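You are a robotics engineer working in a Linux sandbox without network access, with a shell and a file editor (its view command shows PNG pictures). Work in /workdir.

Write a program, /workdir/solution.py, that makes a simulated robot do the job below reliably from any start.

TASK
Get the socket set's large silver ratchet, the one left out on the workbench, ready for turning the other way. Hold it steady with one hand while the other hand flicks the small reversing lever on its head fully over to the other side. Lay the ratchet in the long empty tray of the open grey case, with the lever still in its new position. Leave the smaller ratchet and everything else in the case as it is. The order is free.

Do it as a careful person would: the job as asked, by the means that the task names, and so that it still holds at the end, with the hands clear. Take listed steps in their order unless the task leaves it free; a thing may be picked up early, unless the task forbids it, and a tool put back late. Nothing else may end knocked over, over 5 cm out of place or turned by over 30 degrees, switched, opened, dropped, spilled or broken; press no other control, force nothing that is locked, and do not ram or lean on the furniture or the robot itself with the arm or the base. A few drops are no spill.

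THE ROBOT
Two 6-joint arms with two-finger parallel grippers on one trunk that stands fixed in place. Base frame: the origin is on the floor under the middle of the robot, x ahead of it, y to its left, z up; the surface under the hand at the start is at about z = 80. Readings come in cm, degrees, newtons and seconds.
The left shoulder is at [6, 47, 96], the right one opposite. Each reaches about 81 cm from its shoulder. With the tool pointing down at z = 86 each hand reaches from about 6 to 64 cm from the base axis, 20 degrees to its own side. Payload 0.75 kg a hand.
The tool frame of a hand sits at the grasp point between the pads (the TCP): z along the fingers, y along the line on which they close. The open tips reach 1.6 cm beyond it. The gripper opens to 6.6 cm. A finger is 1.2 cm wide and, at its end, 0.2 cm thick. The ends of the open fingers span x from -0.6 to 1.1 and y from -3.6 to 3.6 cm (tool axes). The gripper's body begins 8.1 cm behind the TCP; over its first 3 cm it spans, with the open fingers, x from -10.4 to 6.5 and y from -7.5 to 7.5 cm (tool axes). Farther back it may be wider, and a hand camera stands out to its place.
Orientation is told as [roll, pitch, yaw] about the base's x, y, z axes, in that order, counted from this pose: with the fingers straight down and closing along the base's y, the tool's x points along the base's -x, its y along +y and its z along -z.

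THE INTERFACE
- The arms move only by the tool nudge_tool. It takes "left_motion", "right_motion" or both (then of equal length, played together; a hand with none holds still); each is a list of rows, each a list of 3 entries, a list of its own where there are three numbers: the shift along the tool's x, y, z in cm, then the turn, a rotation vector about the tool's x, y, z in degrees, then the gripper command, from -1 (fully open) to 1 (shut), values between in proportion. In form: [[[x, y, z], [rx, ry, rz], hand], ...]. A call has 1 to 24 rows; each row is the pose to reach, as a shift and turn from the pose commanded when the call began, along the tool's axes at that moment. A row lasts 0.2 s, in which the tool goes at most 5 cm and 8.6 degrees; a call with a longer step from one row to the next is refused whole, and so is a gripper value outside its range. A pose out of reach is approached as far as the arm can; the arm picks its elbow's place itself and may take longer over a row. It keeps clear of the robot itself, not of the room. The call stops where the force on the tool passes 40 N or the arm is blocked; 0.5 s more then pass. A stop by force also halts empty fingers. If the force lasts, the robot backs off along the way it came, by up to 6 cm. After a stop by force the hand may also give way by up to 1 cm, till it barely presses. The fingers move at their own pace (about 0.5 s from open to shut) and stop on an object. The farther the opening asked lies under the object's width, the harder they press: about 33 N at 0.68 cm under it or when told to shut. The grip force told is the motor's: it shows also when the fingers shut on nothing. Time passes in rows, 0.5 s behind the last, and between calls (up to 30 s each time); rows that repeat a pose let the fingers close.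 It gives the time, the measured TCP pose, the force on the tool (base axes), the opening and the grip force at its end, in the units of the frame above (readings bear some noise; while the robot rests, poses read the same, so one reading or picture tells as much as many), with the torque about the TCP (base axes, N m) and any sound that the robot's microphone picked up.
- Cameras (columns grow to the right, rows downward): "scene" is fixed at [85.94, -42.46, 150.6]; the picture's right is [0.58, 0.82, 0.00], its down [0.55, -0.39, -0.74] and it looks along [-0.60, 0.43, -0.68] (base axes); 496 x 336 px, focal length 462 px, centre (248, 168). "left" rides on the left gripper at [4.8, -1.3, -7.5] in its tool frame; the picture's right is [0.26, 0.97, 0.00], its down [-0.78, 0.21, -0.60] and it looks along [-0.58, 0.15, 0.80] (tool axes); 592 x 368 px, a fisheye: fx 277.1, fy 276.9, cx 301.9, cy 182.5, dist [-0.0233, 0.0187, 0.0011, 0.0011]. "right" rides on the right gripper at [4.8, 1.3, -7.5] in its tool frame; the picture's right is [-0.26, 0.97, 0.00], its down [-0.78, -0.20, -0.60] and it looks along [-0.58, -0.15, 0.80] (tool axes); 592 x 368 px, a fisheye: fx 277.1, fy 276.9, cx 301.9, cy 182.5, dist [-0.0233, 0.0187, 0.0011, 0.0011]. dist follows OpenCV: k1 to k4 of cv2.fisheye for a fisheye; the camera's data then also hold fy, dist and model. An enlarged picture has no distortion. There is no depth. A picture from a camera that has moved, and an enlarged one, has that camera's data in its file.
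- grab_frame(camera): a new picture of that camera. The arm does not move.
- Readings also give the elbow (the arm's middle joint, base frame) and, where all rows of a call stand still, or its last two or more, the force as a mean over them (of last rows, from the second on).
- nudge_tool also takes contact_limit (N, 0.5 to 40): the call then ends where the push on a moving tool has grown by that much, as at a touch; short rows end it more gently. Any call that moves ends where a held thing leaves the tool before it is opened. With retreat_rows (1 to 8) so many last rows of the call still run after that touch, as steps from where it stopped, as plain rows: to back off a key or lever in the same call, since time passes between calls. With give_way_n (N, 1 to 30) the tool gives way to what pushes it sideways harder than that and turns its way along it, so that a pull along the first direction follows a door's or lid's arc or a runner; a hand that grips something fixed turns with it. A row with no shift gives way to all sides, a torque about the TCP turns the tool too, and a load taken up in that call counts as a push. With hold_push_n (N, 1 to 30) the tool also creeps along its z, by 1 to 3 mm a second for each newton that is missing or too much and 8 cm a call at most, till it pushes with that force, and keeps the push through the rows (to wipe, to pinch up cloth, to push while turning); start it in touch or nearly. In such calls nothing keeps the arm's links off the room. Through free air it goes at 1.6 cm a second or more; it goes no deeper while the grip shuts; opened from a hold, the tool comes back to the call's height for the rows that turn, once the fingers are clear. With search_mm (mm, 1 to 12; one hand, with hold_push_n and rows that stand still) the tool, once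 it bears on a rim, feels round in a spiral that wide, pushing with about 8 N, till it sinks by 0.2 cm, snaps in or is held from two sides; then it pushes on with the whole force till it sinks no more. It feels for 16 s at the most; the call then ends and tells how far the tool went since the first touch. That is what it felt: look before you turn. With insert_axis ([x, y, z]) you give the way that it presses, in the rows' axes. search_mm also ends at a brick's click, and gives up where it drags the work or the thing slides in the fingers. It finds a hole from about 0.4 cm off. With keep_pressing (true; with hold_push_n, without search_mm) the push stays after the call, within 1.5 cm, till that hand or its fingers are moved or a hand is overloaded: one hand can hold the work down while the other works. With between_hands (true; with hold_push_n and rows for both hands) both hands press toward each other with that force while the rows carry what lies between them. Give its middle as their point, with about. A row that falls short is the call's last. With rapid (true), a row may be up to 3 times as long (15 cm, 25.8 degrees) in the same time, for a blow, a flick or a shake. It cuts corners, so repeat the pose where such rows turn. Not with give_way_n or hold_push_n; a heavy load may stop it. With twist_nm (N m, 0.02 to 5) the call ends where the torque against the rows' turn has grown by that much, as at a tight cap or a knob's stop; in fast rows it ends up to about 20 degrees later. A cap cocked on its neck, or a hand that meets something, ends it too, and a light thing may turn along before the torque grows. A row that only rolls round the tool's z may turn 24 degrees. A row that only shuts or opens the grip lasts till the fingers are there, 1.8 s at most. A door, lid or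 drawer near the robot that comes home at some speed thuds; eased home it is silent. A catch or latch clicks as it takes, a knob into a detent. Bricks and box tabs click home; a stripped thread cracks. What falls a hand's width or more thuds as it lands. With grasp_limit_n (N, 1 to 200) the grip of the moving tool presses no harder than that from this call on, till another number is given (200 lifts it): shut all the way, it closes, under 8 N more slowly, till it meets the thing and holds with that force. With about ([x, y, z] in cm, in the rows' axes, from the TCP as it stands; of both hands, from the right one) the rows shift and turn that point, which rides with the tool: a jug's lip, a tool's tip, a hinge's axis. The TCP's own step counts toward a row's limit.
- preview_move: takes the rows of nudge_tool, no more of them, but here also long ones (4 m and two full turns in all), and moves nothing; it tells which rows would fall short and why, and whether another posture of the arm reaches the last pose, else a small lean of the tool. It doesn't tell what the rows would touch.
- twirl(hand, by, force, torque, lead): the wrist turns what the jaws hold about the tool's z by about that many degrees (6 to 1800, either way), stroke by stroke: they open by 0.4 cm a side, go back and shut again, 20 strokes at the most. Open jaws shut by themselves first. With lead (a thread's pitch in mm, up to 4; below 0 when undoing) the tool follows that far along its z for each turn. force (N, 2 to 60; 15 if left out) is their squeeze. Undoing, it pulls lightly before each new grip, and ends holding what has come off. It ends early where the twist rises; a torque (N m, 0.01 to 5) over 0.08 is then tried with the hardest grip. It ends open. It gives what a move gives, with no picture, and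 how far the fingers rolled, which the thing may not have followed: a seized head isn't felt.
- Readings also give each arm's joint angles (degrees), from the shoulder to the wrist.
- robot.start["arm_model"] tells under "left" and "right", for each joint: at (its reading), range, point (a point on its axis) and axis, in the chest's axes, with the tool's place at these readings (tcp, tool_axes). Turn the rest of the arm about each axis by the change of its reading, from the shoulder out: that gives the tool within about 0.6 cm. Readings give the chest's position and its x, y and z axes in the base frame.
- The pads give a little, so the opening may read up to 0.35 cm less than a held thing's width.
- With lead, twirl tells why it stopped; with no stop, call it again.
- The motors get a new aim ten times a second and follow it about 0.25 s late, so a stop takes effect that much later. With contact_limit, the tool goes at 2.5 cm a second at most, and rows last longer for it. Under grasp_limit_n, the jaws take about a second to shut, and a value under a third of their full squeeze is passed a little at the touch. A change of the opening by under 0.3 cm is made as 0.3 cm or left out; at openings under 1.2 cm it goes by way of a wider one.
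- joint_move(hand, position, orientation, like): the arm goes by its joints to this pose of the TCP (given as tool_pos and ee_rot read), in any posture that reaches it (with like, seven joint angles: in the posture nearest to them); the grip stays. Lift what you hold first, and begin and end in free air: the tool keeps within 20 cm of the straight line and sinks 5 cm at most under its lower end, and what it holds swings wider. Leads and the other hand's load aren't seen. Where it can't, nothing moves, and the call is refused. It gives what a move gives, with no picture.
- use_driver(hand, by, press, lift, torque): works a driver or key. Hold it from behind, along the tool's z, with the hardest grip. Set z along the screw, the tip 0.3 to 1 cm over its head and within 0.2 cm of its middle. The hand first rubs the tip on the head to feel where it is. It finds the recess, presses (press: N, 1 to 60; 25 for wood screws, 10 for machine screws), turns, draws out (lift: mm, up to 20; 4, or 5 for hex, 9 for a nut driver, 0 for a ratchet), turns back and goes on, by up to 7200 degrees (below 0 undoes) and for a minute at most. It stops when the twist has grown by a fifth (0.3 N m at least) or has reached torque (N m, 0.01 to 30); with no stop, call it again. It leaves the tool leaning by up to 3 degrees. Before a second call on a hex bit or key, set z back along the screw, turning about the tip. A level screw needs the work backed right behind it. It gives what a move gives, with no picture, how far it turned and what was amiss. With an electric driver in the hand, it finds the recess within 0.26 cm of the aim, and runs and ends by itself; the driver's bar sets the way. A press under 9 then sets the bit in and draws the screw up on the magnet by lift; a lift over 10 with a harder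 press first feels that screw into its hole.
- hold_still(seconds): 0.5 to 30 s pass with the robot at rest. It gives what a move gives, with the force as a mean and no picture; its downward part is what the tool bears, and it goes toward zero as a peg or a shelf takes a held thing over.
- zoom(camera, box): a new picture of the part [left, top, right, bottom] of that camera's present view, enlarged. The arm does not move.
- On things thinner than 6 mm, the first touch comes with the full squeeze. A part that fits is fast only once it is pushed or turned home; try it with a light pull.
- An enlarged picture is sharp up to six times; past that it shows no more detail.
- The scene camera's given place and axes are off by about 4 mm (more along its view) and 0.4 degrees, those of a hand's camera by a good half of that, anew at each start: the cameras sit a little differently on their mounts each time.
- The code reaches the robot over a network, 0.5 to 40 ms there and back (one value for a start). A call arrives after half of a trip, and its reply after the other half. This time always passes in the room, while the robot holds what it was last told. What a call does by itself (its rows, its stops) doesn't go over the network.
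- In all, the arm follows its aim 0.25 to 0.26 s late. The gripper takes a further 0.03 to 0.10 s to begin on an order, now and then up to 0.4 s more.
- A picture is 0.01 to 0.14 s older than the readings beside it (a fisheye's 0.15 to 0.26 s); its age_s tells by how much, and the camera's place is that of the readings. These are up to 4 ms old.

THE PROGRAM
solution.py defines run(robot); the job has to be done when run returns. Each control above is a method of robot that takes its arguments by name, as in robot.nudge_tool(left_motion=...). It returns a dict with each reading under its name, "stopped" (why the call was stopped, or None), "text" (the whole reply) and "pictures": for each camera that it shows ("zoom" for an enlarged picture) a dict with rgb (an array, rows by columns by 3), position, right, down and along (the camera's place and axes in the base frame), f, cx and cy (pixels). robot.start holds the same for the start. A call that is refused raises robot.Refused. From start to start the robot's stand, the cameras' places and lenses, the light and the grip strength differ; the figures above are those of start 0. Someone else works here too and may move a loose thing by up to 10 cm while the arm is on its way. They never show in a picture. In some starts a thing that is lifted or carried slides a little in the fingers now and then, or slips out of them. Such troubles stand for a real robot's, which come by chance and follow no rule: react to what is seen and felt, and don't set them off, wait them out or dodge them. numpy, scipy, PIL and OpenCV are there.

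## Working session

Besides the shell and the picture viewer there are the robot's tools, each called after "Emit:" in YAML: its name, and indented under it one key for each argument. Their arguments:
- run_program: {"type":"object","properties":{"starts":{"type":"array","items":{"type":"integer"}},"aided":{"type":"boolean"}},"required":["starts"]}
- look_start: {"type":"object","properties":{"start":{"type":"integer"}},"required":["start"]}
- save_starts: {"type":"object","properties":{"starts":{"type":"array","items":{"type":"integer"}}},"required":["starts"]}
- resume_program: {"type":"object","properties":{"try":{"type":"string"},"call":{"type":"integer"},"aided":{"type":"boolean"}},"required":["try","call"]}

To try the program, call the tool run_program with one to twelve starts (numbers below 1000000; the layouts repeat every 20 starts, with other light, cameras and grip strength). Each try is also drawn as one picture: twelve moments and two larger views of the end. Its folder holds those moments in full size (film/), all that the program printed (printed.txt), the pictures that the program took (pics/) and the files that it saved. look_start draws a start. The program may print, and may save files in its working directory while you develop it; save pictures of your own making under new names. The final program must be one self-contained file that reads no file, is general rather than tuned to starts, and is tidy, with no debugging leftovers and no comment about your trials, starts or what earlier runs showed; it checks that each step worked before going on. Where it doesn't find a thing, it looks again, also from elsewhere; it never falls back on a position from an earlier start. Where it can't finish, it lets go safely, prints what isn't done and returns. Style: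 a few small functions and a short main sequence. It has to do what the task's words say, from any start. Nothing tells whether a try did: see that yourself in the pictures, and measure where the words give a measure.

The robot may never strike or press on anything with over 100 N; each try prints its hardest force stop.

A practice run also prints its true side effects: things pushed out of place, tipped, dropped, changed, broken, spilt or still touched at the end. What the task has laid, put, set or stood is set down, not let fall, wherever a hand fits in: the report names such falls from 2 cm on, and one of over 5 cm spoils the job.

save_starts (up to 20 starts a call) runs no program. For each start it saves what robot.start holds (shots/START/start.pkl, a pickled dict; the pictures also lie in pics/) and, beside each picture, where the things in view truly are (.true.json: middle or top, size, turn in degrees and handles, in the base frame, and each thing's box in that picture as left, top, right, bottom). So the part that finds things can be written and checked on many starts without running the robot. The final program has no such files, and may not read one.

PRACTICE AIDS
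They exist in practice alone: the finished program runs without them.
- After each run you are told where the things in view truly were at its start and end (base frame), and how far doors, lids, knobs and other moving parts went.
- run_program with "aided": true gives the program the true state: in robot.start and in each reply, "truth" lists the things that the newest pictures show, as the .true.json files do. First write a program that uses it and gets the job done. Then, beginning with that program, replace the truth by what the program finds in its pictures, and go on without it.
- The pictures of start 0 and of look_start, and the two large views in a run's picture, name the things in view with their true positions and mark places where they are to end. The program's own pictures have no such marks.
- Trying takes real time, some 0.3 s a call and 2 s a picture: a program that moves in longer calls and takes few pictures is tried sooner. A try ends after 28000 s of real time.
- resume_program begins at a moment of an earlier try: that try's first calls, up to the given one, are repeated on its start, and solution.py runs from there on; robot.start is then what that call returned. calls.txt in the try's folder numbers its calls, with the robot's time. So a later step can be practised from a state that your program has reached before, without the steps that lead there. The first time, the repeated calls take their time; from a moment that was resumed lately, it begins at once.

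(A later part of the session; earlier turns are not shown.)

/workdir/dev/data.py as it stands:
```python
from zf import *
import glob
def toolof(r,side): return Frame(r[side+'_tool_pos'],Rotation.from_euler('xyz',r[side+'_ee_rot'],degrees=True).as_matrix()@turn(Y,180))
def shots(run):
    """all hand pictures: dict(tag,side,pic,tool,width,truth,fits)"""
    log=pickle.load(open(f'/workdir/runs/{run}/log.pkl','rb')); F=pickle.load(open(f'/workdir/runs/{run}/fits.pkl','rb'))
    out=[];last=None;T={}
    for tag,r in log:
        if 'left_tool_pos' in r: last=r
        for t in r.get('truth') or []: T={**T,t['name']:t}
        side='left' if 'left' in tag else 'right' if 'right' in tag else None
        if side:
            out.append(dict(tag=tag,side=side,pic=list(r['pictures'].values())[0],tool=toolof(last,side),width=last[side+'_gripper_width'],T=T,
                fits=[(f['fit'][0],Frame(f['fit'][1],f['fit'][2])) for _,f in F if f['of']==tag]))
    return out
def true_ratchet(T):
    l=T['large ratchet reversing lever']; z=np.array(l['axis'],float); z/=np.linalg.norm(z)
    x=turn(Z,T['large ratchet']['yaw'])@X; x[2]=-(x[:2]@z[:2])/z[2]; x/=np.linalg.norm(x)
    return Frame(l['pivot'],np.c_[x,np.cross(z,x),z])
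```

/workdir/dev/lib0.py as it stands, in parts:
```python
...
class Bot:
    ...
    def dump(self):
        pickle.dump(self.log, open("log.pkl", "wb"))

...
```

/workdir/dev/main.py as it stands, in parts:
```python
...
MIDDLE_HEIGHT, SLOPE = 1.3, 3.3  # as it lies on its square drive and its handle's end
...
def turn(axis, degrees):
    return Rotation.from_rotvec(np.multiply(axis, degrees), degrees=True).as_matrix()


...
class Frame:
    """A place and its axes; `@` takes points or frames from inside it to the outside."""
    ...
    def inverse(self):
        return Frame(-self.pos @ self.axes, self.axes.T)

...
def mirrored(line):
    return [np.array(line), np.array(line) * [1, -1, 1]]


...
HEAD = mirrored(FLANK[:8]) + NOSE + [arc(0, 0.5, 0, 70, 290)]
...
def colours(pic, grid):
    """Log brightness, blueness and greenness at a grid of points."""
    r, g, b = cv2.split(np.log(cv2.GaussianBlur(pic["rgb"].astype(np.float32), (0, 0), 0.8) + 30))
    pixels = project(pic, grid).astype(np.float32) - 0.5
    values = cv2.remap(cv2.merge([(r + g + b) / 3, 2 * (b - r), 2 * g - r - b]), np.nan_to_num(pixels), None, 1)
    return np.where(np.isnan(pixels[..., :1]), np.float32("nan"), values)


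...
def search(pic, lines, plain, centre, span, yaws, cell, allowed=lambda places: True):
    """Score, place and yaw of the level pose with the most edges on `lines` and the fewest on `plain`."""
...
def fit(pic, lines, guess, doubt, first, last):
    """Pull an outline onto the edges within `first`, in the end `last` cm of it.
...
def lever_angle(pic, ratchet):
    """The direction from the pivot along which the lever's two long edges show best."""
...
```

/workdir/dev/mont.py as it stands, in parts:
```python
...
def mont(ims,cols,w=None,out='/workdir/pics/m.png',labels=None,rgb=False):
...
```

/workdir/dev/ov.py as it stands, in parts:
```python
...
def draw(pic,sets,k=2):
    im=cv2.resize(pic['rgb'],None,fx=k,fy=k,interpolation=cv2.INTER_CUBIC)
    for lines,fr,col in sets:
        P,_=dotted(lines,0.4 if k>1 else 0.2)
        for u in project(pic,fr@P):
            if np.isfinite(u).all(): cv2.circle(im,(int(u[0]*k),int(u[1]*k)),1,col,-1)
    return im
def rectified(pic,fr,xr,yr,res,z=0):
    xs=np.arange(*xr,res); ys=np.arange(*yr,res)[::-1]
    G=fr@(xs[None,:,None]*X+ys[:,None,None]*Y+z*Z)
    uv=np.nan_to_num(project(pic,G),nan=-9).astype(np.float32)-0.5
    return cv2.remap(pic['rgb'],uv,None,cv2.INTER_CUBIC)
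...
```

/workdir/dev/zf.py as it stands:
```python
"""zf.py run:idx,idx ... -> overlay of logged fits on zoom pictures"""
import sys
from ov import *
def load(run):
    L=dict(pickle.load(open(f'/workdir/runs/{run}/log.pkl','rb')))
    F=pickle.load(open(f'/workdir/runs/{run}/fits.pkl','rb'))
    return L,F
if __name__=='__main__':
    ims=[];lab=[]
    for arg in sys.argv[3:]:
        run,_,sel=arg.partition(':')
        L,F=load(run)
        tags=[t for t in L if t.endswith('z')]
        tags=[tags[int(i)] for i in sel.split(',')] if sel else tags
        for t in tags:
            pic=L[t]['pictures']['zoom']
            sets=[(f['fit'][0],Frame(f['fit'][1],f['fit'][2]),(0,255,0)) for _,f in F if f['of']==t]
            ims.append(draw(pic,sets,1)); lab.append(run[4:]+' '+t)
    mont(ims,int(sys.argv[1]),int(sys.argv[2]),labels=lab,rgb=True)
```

View /workdir/pics/m.png

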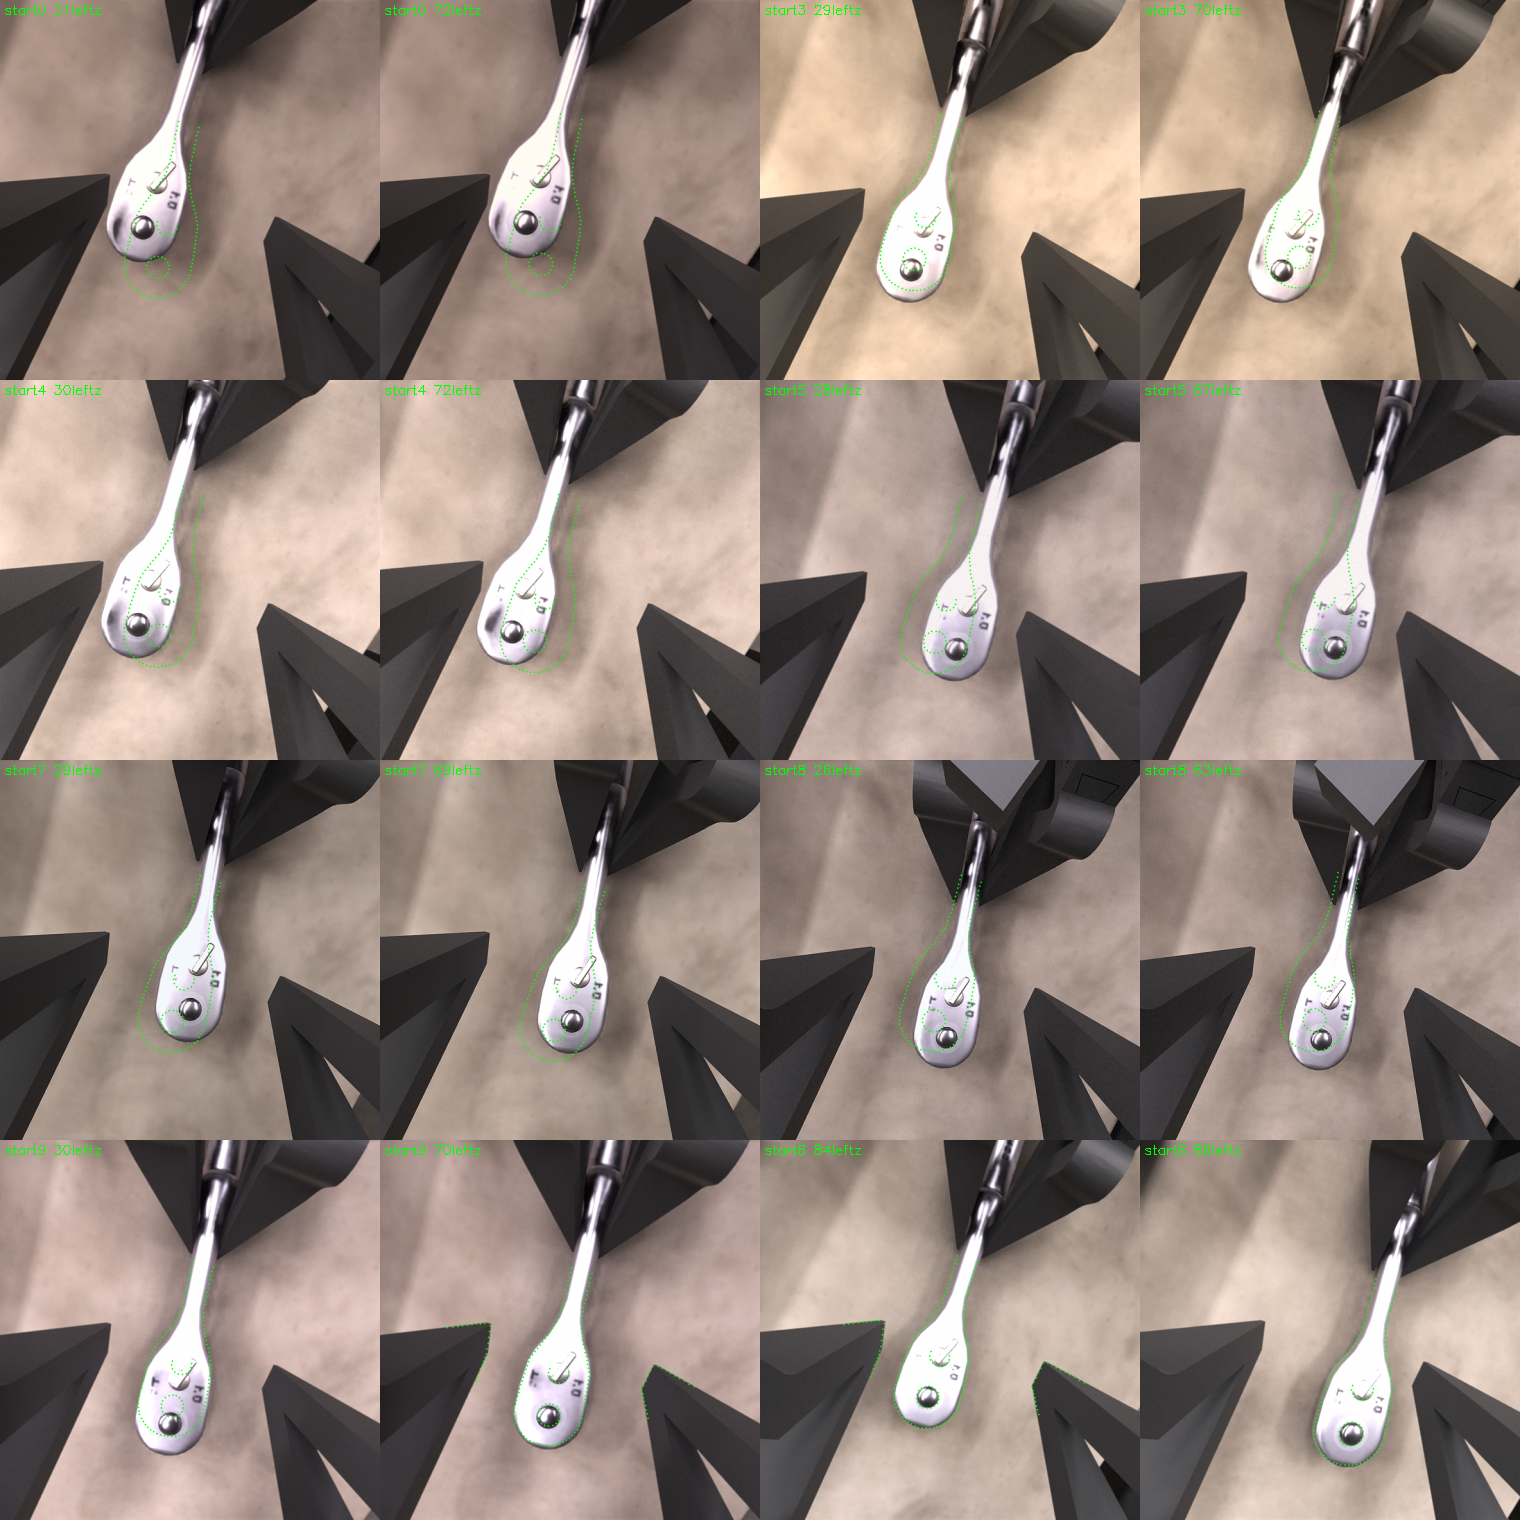

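```bash
cd /workdir/dev; cat > h1.py <<'EOF'
import sys,time
from data import *
runs=['008_start1','008_start2']+['009_start%d'%s for s in (0,3,4,5,6,7,8,9)]
AROUND_HEAD = mirrored([(-4.6, 0, 0), (-3.9, 1.6, 0), (-2.2, 2.3, 0), (0.5, 2.1, 0), (3.5, 1.1, 0)])
def see(pic,guess,span,swing,heights):
    best=None
    for h in heights:
        lines,plain=([l+0.3*Z for l in g] for g in (HEAD,AROUND_HEAD))
        m=search(pic,lines,plain,guess.pos+(h-0.3)*Z,span,guess.yaw+np.arange(-swing,swing+1,4),0.07)
        if best is None or m[0]>best[0]: best=m
    score,place,yaw=best
    fr=Frame(place+0.3*Z,turn(Z,yaw)@turn(Y,SLOPE))
    f0=fr
    fr,share=fit(pic,HEAD,fr,[0.5,0.5,1.5,0.5,2,4],0.4,0.15)
    return f0,fr,score,share
if __name__=='__main__':
    ims=[];lab=[]
    for run in runs:
        S=shots(run); guess=None; first=True
        for s in S:
            if s['side']=='right' and s['fits']: guess=s['fits'][0][1]; first=True
            if s['side']=='left' and s['tag'].endswith('z') and first:
                first=False
                t=time.time()
                f0,fr,score,share=see(s['pic'],guess,4,12,(-2,-1,0,1,2))
                try: a=lever_angle(s['pic'],fr)
                except Trouble: a=None
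                T=true_ratchet(s['T'])
                print(run,s['tag'],'score %.2f share %.2f'%(score,share),'d0',f0.pos-guess.pos,'d',fr.pos-guess.pos,'%.1f'%(fr.yaw-guess.yaw),'vs true',fr.pos-T.pos,'%.1f'%(fr.yaw-T.yaw),'lever',a,s['T']['large ratchet reversing lever']['now'],'%.1fs'%(time.time()-t))
                ims.append(draw(s['pic'],[(HEAD,fr,(0,255,0))],1)); lab.append(run[4:]+' '+s['tag'])
    mont(ims[:20],5,330,labels=lab[:20],rgb=True)
EOF
python h1.py
```

```text
008_start1 68leftz score 0.68 share 0.98 d0 [ 0.07 -1.12  1.  ] d [ 0.13 -1.25  1.19] -0.8 vs true [-0.23 -1.09  1.04] 1.1 lever -26 -24.0 0.3s
008_start2 29leftz score 0.69 share 0.99 d0 [0.07 0.56 0.  ] d [0.07 0.47 0.12] -1.6 vs true [ 0.01  0.27 -0.26] -0.2 lever -22 -24.0 0.2s
009_start0 31leftz score 0.67 share 0.98 d0 [ 1.4  -0.98  0.  ] d [ 1.38 -1.05  0.11] -5.4 vs true [ 0.12 -0.63 -0.52] -4.1 lever -28 -24.0 0.2s
009_start0 72leftz score 0.67 share 0.98 d0 [ 1.33 -1.05  0.  ] d [ 1.31 -1.12  0.04] -5.5 vs true [ 0.12 -0.67 -0.59] -3.7 lever -28 -24.0 0.2s
009_start0 116leftz score 0.68 share 0.98 d0 [ 1.26 -0.77  0.  ] d [ 1.27 -0.89  0.09] -5.1 vs true [ 0.07 -0.59 -0.54] -4.3 lever -26 -24.0 0.2s
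009_start3 29leftz score 0.71 share 0.98 d0 [0.7  0.77 0.  ] d [0.69 0.67 0.1 ] -3.7 vs true [ 0.4   0.53 -0.36] -2.5 lever -24 -24.0 0.2s
009_start3 70leftz score 0.69 share 0.99 d0 [0.84 0.91 0.  ] d [0.86 0.82 0.04] -5.7 vs true [ 0.38  0.54 -0.39] -2.2 lever -24 -24.0 0.2s
009_start3 110leftz score 0.71 share 0.98 d0 [0.63 0.7  0.  ] d [0.66 0.62 0.06] -4.0 vs true [ 0.38  0.45 -0.39] -3.3 lever -24 -24.0 0.2s
009_start4 30leftz score 0.65 share 0.98 d0 [ 1.05 -0.14  0.  ] d [ 1.07 -0.23 -0.05] -4.3 vs true [ 0.39  0.12 -0.44] -1.0 lever -30 -24.0 0.2s
009_start4 72leftz score 0.63 share 0.98 d0 [ 1.12 -0.07  0.  ] d [ 1.11 -0.16 -0.05] -5.2 vs true [ 0.33  0.11 -0.41] -1.7 lever -26 -24.0 0.2s
009_start4 113leftz score 0.72 share 0.98 d0 [ 0.98 -0.14  0.  ] d [ 1.   -0.24 -0.09] -4.4 vs true [ 0.28  0.04 -0.45] -1.6 lever -26 -24.0 0.2s
009_start5 28leftz score 0.68 share 0.99 d0 [-1.05 -0.28  1.  ] d [-1.14 -0.27  0.58] -1.2 vs true [-0.23  0.1   0.53] -4.6 lever -24 -24.0 0.2s
009_start5 67leftz score 0.67 share 0.99 d0 [-1.05 -0.28  1.  ] d [-1.12 -0.27  0.55] -0.9 vs true [-0.23  0.09  0.51] -4.4 lever -26 -24.0 0.2s
009_start5 107leftz score 0.69 share 0.99 d0 [-1.05 -0.21  1.  ] d [-1.12 -0.19  0.59] -1.1 vs true [-0.15  0.01  0.55] -4.1 lever -26 -24.0 0.2s
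009_start6 84leftz score 0.71 share 0.98 d0 [-0.14  0.   -1.  ] d [-0.13 -0.08 -1.09] -4.7 vs true [-0.01  0.16 -1.45] -6.4 lever -26 -24.0 0.2s
009_start7 29leftz score 0.73 share 0.99 d0 [-0.91 -0.7   0.  ] d [-0.92 -0.79 -0.22] 3.4 vs true [-0.1  -0.44 -0.13] 0.3 lever -24 -24.0 0.2s
009_start7 69leftz score 0.73 share 0.99 d0 [-0.91 -0.42  0.  ] d [-0.91 -0.49 -0.22] 3.5 vs true [-0.04 -0.49 -0.1 ] 0.0 lever -24 -24.0 0.2s
009_start7 110leftz score 0.72 share 0.99 d0 [-0.84 -0.56  0.  ] d [-0.88 -0.58 -0.21] 2.8 vs true [-0.07 -0.52 -0.09] -0.1 lever -24 -24.0 0.2s
009_start8 26leftz score 0.71 share 1.00 d0 [-1.19  0.98 -1.  ] d [-1.19  0.83 -0.85] 3.5 vs true [ 0.22  1.72 -0.87] -3.0 lever -24 -24.0 0.2s
009_start8 63leftz score 0.66 share 1.00 d0 [-1.05  1.26 -1.  ] d [-1.05  1.17 -0.93] 1.7 vs true [ 0.25  1.74 -0.83] -2.7 lever -24 -24.0 0.3s
009_start8 101leftz score 0.67 share 0.99 d0 [-1.05  1.19 -1.  ] d [-1.    1.05 -0.82] 0.4 vs true [ 0.23  1.73 -0.77] -3.3 lever -22 -24.0 0.3s
009_start9 30leftz score 0.67 share 1.00 d0 [-0.63  0.7   1.  ] d [-0.65  0.63  0.93] 1.7 vs true [-0.37  0.2   0.5 ] 1.0 lever -26 -24.0 0.2s
009_start9 70leftz score 0.73 share 0.99 d0 [-0.28  0.56  1.  ] d [-0.29  0.49  0.89] -0.4 vs true [-0.39  0.25  0.43] 0.6 lever -32 -24.0 0.2s
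009_start9 212leftz score 0.43 share 0.92 d0 [-0.35  0.35  1.  ] d [-0.56  0.34  0.4 ] 0.6 vs true [-0.98  0.1   0.46] 0.8 lever 14 -24.0 0.2s
```

View /workdir/pics/m.png

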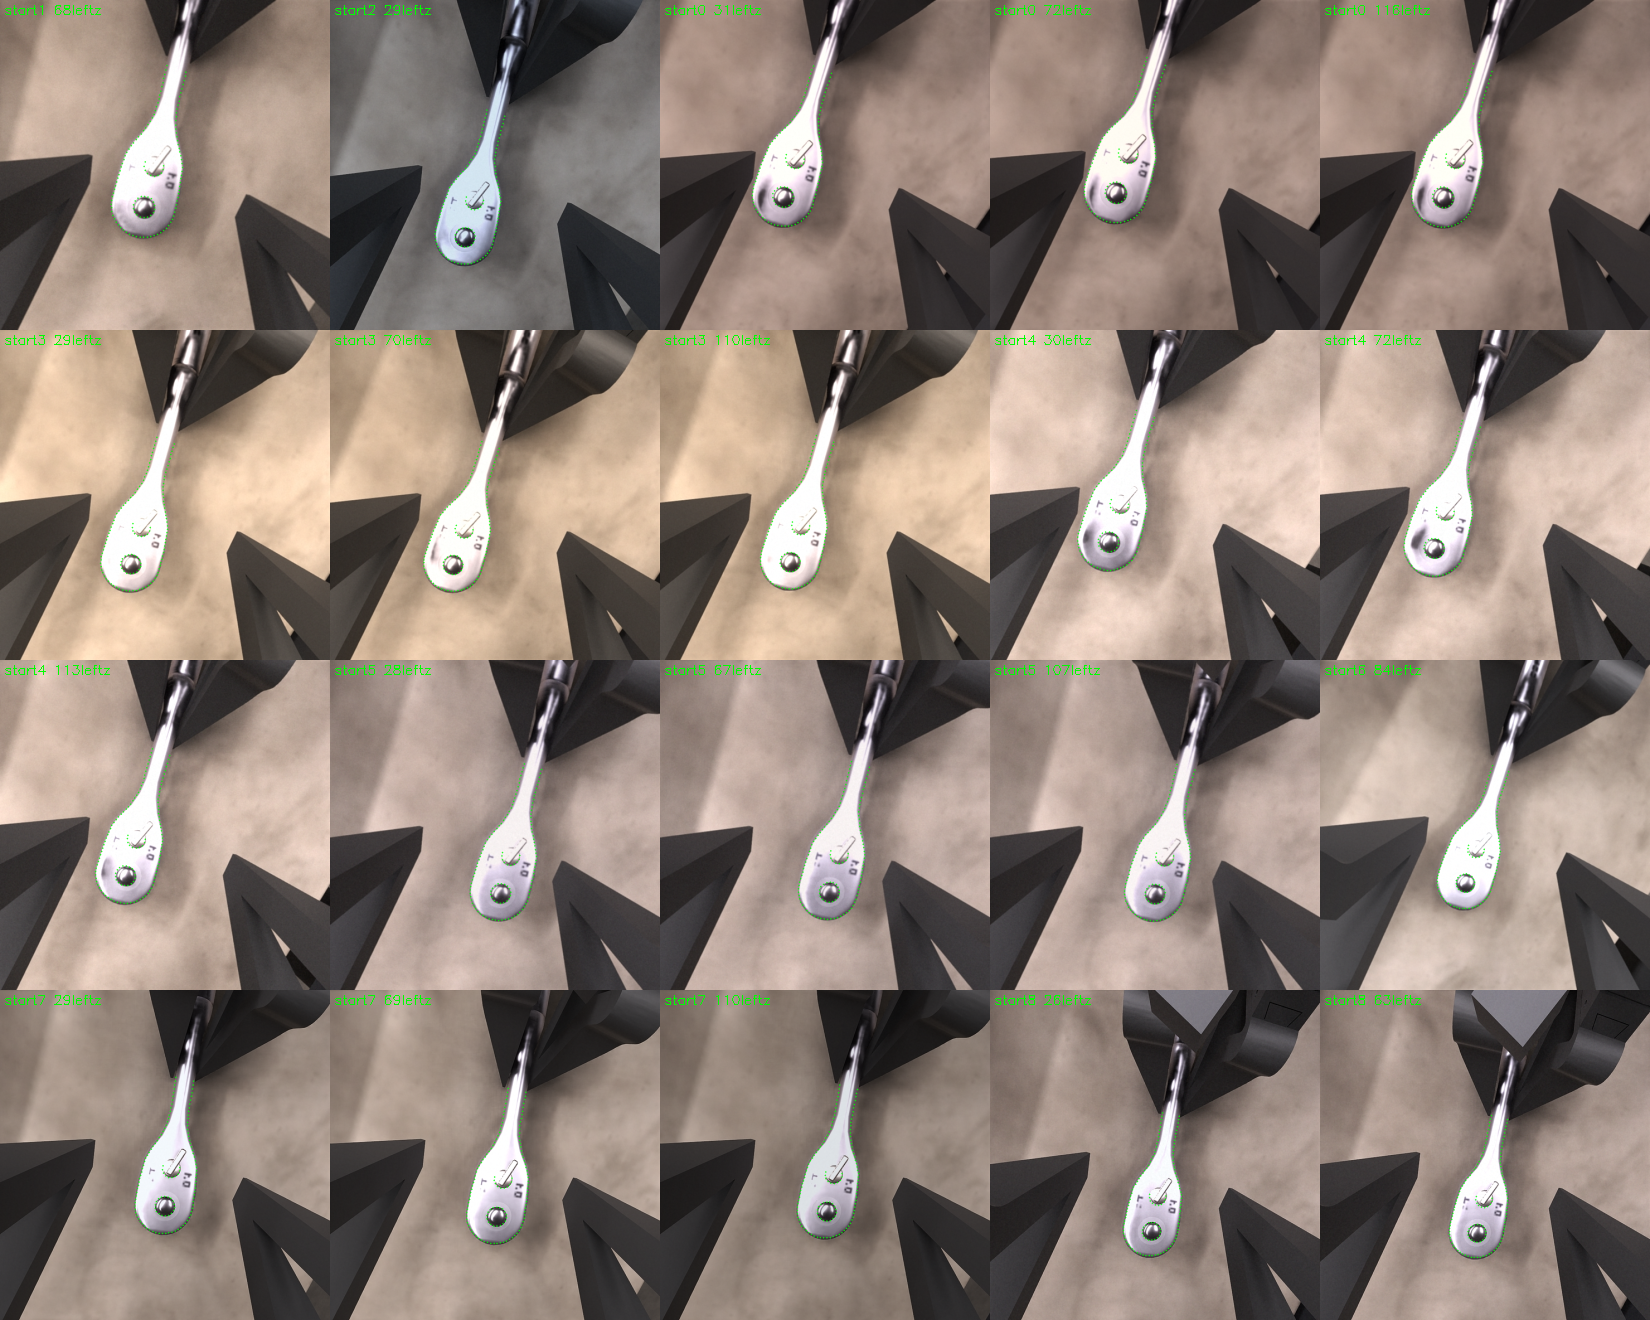

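```bash
cd /workdir/dev; cat > h2.py <<'EOF'
from h1 import *
out=[]
for run in runs:
    S=shots(run); guess=None
    for s in S:
        if s['side']=='right' and s['fits'] and not s['tag'].endswith('z'): guess=s['fits'][0][1]
        if s['tag'].endswith('z'):
            f0,fr,score,share=see(s['pic'],guess,4,12,(-2,-1,0,1,2)); guess=fr
            try: a=lever_angle(s['pic'],fr)
            except Trouble: a=None
            now=s['T']['large ratchet reversing lever']['now']
            h=(fr.inverse()@(s['tool']@(1.6*Z)))[2]
            print(run,s['tag'],'score %.2f share %.2f'%(score,share),'h %.1f'%h,'lever',a,now)
            out.append((run,s['tag'],s['pic'],fr.pos,fr.axes,now,a,h))
pickle.dump(out,open('levers.pkl','wb'))
ims=[];lab=[]
for run,tag,pic,p,A,now,a,h in out:
    ims.append(rectified(pic,Frame(p,A),(-0.8,1.8),(-1.3,1.3),0.015,0.2)); lab.append(f'{run[-1]} {tag[:-5]} {now:.0f}/{a} h{h:.1f}')
mont(ims,10,170,labels=lab,rgb=True)
EOF
python h2.py
```

```text
008_start1 68leftz score 0.68 share 0.98 h 3.9 lever -26 -24.0
008_start1 70leftz score 0.62 share 1.00 h 1.6 lever -22 -24.0
008_start1 72leftz score 0.57 share 1.00 h 0.3 lever -26 -24.0
008_start1 74leftz score 0.53 share 1.00 h -0.3 lever -26 -24.0
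008_start1 78leftz score 0.51 share 1.00 h -0.3 lever -26 -24.0
008_start1 94leftz score 0.66 share 0.98 h 4.3 lever 24 24.0
008_start1 151rightz score 0.62 share 1.00 h 5.0 lever 22 24.0
008_start2 29leftz score 0.69 share 0.99 h 4.9 lever -22 -24.0
008_start2 31leftz score 0.64 share 1.00 h 2.7 lever -20 -24.0
008_start2 33leftz score 0.63 share 1.00 h 1.4 lever -22 -24.0
008_start2 35leftz score 0.58 share 0.99 h 0.3 lever -20 -24.0
008_start2 41leftz score 0.52 share 0.99 h -0.0 lever -22 -24.0
008_start2 53leftz score 0.69 share 0.99 h 5.0 lever 24 24.0
008_start2 111rightz score 0.61 share 1.00 h 5.9 lever 22 24.0
009_start0 31leftz score 0.67 share 0.98 h 5.0 lever -28 -24.0
009_start0 72leftz score 0.67 share 0.98 h 4.7 lever -28 -24.0
009_start0 116leftz score 0.68 share 0.98 h 4.8 lever -26 -24.0
009_start3 29leftz score 0.71 share 0.98 h 4.9 lever -24 -24.0
009_start3 70leftz score 0.69 share 0.99 h 5.2 lever -24 -24.0
009_start3 110leftz score 0.71 share 0.98 h 5.0 lever -24 -24.0
009_start3 112leftz score 0.66 share 1.00 h 2.8 lever -22 -24.0
009_start3 114leftz score 0.63 share 1.00 h 1.7 lever -22 -24.0
009_start3 116leftz score 0.60 share 1.00 h 0.4 lever -32 -24.0
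009_start3 121leftz score 0.52 share 0.98 h -0.0 lever -20 -24.0
009_start3 133leftz score 0.72 share 0.99 h 5.1 lever 22 23.9
009_start4 30leftz score 0.65 share 0.98 h 4.9 lever -30 -24.0
009_start4 72leftz score 0.63 share 0.98 h 5.1 lever -26 -24.0
009_start4 113leftz score 0.72 share 0.98 h 5.2 lever -26 -24.0
009_start5 28leftz score 0.68 share 0.99 h 4.6 lever -24 -24.0
009_start5 67leftz score 0.67 share 0.99 h 4.5 lever -26 -24.0
009_start5 107leftz score 0.69 share 0.99 h 4.6 lever -26 -24.0
009_start6 84leftz score 0.71 share 0.98 h 6.1 lever -26 -24.0
009_start6 86leftz score 0.63 share 0.99 h 4.2 lever -32 -24.0
009_start6 88leftz score 0.59 share 1.00 h 2.7 lever -22 -24.0
009_start6 90leftz score 0.49 share 1.00 h 1.3 lever -20 -24.0
009_start6 97leftz score 0.44 share 0.97 h 0.6 lever -32 -23.8
009_start6 110leftz score 0.57 share 0.98 h 4.8 lever 20 24.0
009_start6 170rightz score 0.55 share 1.00 h 11.5 lever 22 24.0
009_start7 29leftz score 0.73 share 0.99 h 5.2 lever -24 -24.0
009_start7 69leftz score 0.73 share 0.99 h 5.0 lever -24 -24.0
009_start7 110leftz score 0.72 share 0.99 h 5.3 lever -24 -24.0
009_start8 26leftz score 0.71 share 1.00 h 6.0 lever -24 -24.0
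009_start8 63leftz score 0.66 share 1.00 h 6.1 lever -24 -24.0
009_start8 101leftz score 0.67 share 0.99 h 6.1 lever -22 -24.0
009_start9 30leftz score 0.67 share 1.00 h 4.2 lever -26 -24.0
009_start9 70leftz score 0.73 share 0.99 h 4.3 lever -32 -24.0
009_start9 72leftz score 0.71 share 0.99 h 2.6 lever -32 -24.0
009_start9 74leftz score 0.62 share 1.00 h 1.1 lever -24 -24.0
009_start9 76leftz score 0.63 share 1.00 h 0.5 lever -24 -24.0
009_start9 80leftz score 0.64 share 1.00 h 0.5 lever -24 -24.0
009_start9 98leftz score 0.60 share 0.99 h 5.4 lever -20 -24.0
009_start9 100leftz score 0.68 share 0.99 h 3.2 lever -22 -24.0
009_start9 102leftz score 0.61 share 0.99 h 0.8 lever -20 -24.0
009_start9 104leftz score 0.63 share 0.99 h 0.7 lever -20 -24.0
009_start9 112leftz score 0.59 share 1.00 h -0.2 lever -20 -24.0
009_start9 129leftz score 0.67 share 0.99 h 4.7 lever -18 -24.0
009_start9 131leftz score 0.69 share 0.99 h 3.4 lever -20 -24.0
009_start9 133leftz score 0.63 share 1.00 h 1.8 lever -12 -24.0
009_start9 135leftz score 0.56 share 1.00 h 0.5 lever -16 -24.0
009_start9 140leftz score 0.57 share 1.00 h -0.2 lever -16 -24.0
009_start9 144leftz score 0.70 share 1.00 h 5.3 lever -18 -24.0
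009_start9 146leftz score 0.69 share 0.98 h 3.4 lever -20 -24.0
009_start9 148leftz score 0.59 share 1.00 h 1.3 lever -10 -24.0
009_start9 150leftz score 0.59 share 1.00 h 0.6 lever -16 -24.0
009_start9 156leftz score 0.58 share 1.00 h -0.0 lever -18 -24.0
009_start9 173leftz score 0.63 share 1.00 h 5.5 lever -18 -24.0
009_start9 212leftz score 0.43 share 0.92 h 4.7 lever 14 -24.0
```

View /workdir/pics/m.png

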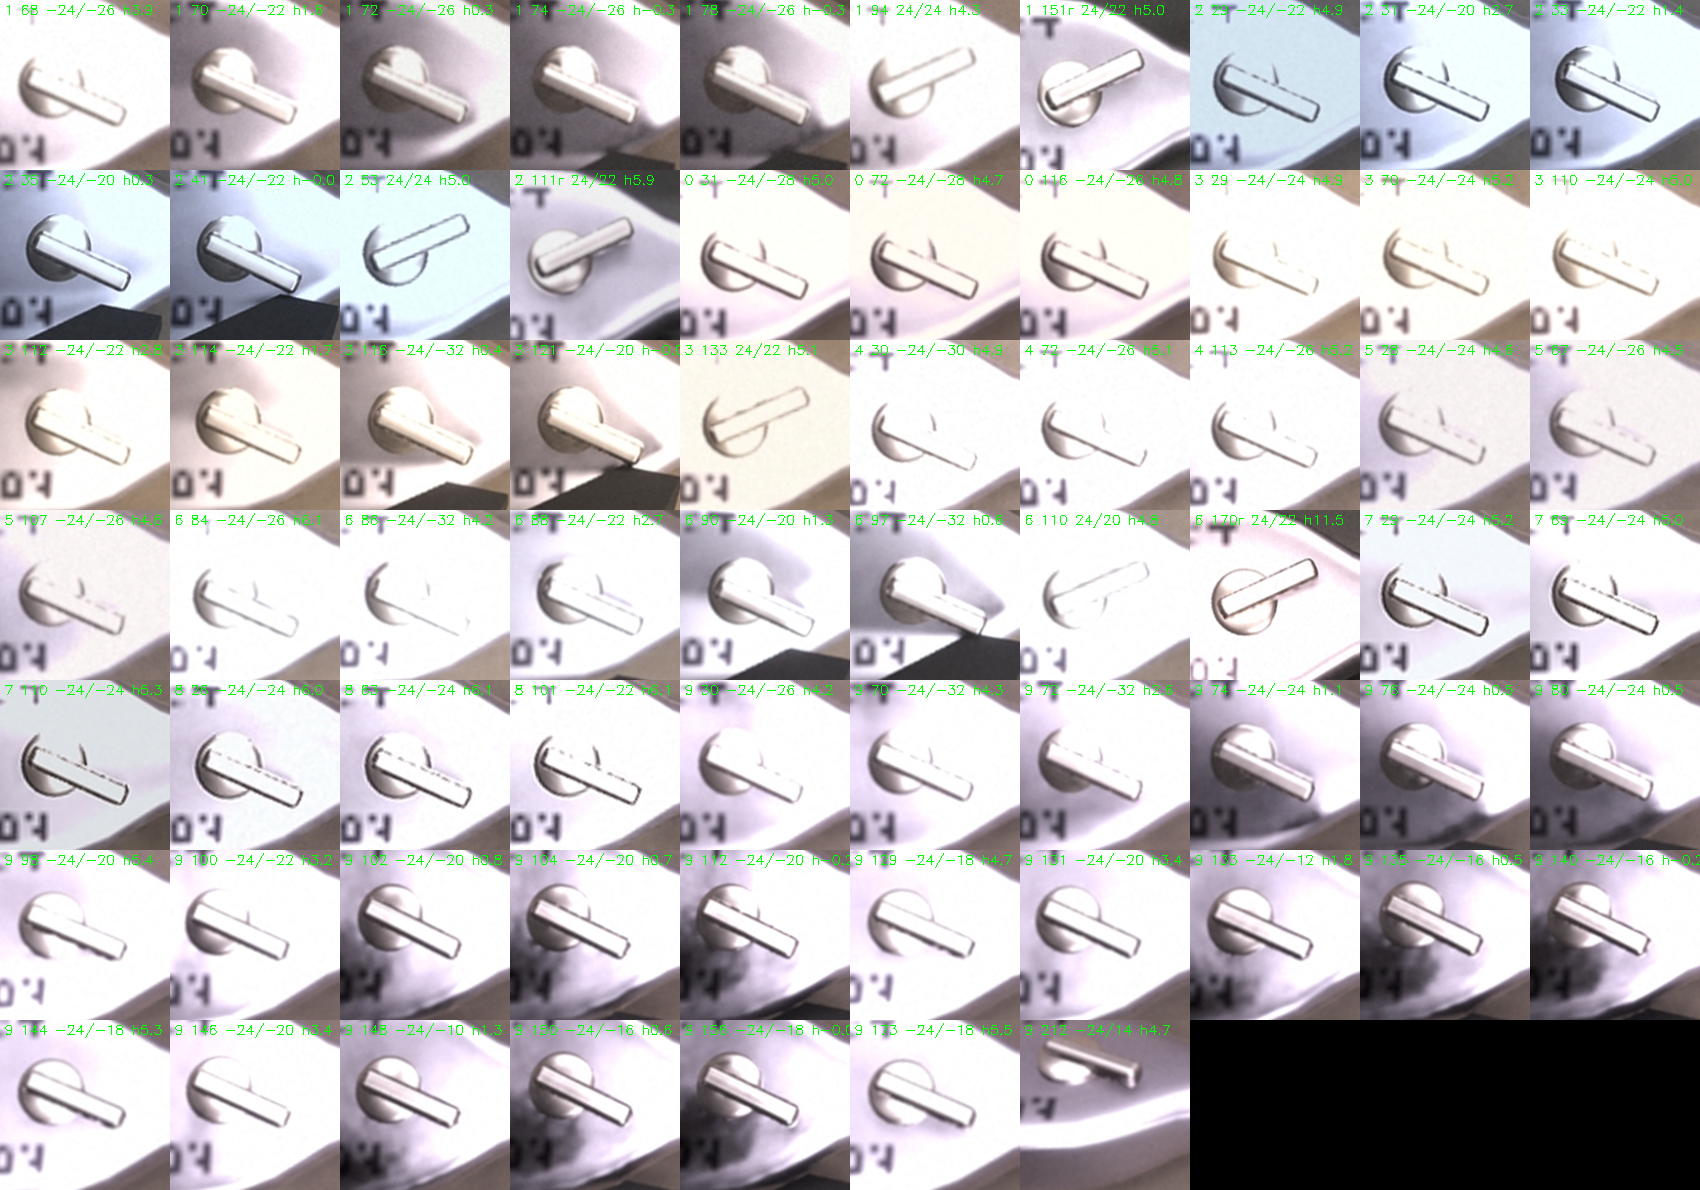

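```bash
cd /workdir/dev; cat > h3.py <<'EOF'
from h1 import *
L=pickle.load(open('levers.pkl','rb'))
def la(pic,ratchet,x0,x1,w,order,med=False):
    n=int(2*w/0.025)+1
    bar = np.linspace(x0, x1, 24)[:, None, None] * X + np.linspace(-w, w, n)[None, :, None] * Y + 0.2 * Z
    angles = np.arange(-36, 37, 2)
    strips = colours(pic, np.vstack([ratchet @ (bar @ turn(Z, angle).T) for angle in angles]))[..., 0]
    d=np.diff(strips.reshape(len(angles), *bar.shape[:2]),order,axis=2)
    d=np.median(d,1) if med else d.mean(1)
    c=np.linalg.norm(d,axis=1)
    k=c.argmax()
    other=c[np.abs(angles-angles[k])>14].max()
    return angles[k],c.max(),c.max()/other
for args in [(0.1,1.15,0.35,1),(0.1,1.15,0.35,2),(-0.1,1.15,0.35,2),(-0.1,1.15,0.35,1),(0.3,1.15,0.35,2),(-0.1,1.15,0.35,2,True),(-0.1,1.15,0.35,1,True),(-0.1,1.15,0.45,2,True)]:
    R=np.array([(*la(pic,Frame(p,A),*args),now) for run,tag,pic,p,A,now,a,h in L])
    e=(R[:,0]-R[:,3])
    print(args,'err',np.sort(e)[[0,1,2,-3,-2,-1]],'mean %.1f sd %.1f'%(e[:-1].mean(),e[:-1].std()),'minc',np.sort(R[:,1])[:3].round(3)*100,'ratio',np.sort(R[:,2])[:3],'pos',R[R[:,3]>0,0], R[-1])
EOF
python h3.py
```

```text
(0.1, 1.15, 0.35, 1) err [-2. -2. -2.  2.  2. 40.] mean -0.5 sd 1.0 minc [ 6.6  8.1 12.8] ratio [1.4  1.77 1.81] pos [24. 26. 24. 26. 24. 24. 24.] [ 16.     0.16   1.4  -24.  ]
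(0.1, 1.15, 0.35, 2) err [-2. -2. -2.  2.  2. 38.] mean -0.5 sd 1.0 minc [5.4 6.3 7.7] ratio [1.32 3.84 4.16] pos [24. 26. 24. 26. 24. 24. 24.] [ 14.     0.05   1.32 -24.  ]
(-0.1, 1.15, 0.35, 2) err [-2. -2. -2.  2.  2. 38.] mean -0.3 sd 0.9 minc [5.1 6.2 8.5] ratio [1.43 4.03 4.21] pos [24. 26. 24. 26. 24. 24. 24.] [ 14.     0.05   1.43 -24.  ]
(-0.1, 1.15, 0.35, 1) err [-2. -2. -2.  2.  2. 40.] mean -0.3 sd 0.9 minc [ 6.4  9.2 12.9] ratio [1.44 1.8  1.85] pos [24. 26. 24. 26. 24. 24. 24.] [ 16.     0.16   1.44 -24.  ]
(0.3, 1.15, 0.35, 2) err [-2. -2. -2.  2.  2. 40.] mean -0.5 sd 1.0 minc [5.2 5.6 7.4] ratio [1.27 3.35 3.46] pos [24. 26. 24. 26. 24. 24. 24.] [ 16.     0.05   1.27 -24.  ]
(-0.1, 1.15, 0.35, 2, True) err [-2. -2. -2.  2.  2. 38.] mean -0.5 sd 1.0 minc [5.  6.1 8.1] ratio [1.74 5.02 5.33] pos [24. 26. 24. 26. 24. 24. 24.] [ 14.     0.05   1.74 -24.  ]
(-0.1, 1.15, 0.35, 1, True) err [-2. -2. -2.  2.  2. 38.] mean -0.4 sd 1.0 minc [ 6.6  8.5 12.4] ratio [1.38 1.98 2.07] pos [24. 26. 24. 24. 24. 24. 24.] [ 14.     0.15   1.38 -24.  ]
(-0.1, 1.15, 0.45, 2, True) err [-2. -2. -2.  2.  2. 38.] mean -0.4 sd 1.0 minc [4.9 6.2 7.7] ratio [1.64 5.19 5.24] pos [24. 26. 24. 26. 24. 24. 24.] [ 14.     0.05   1.64 -24.  ]
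```

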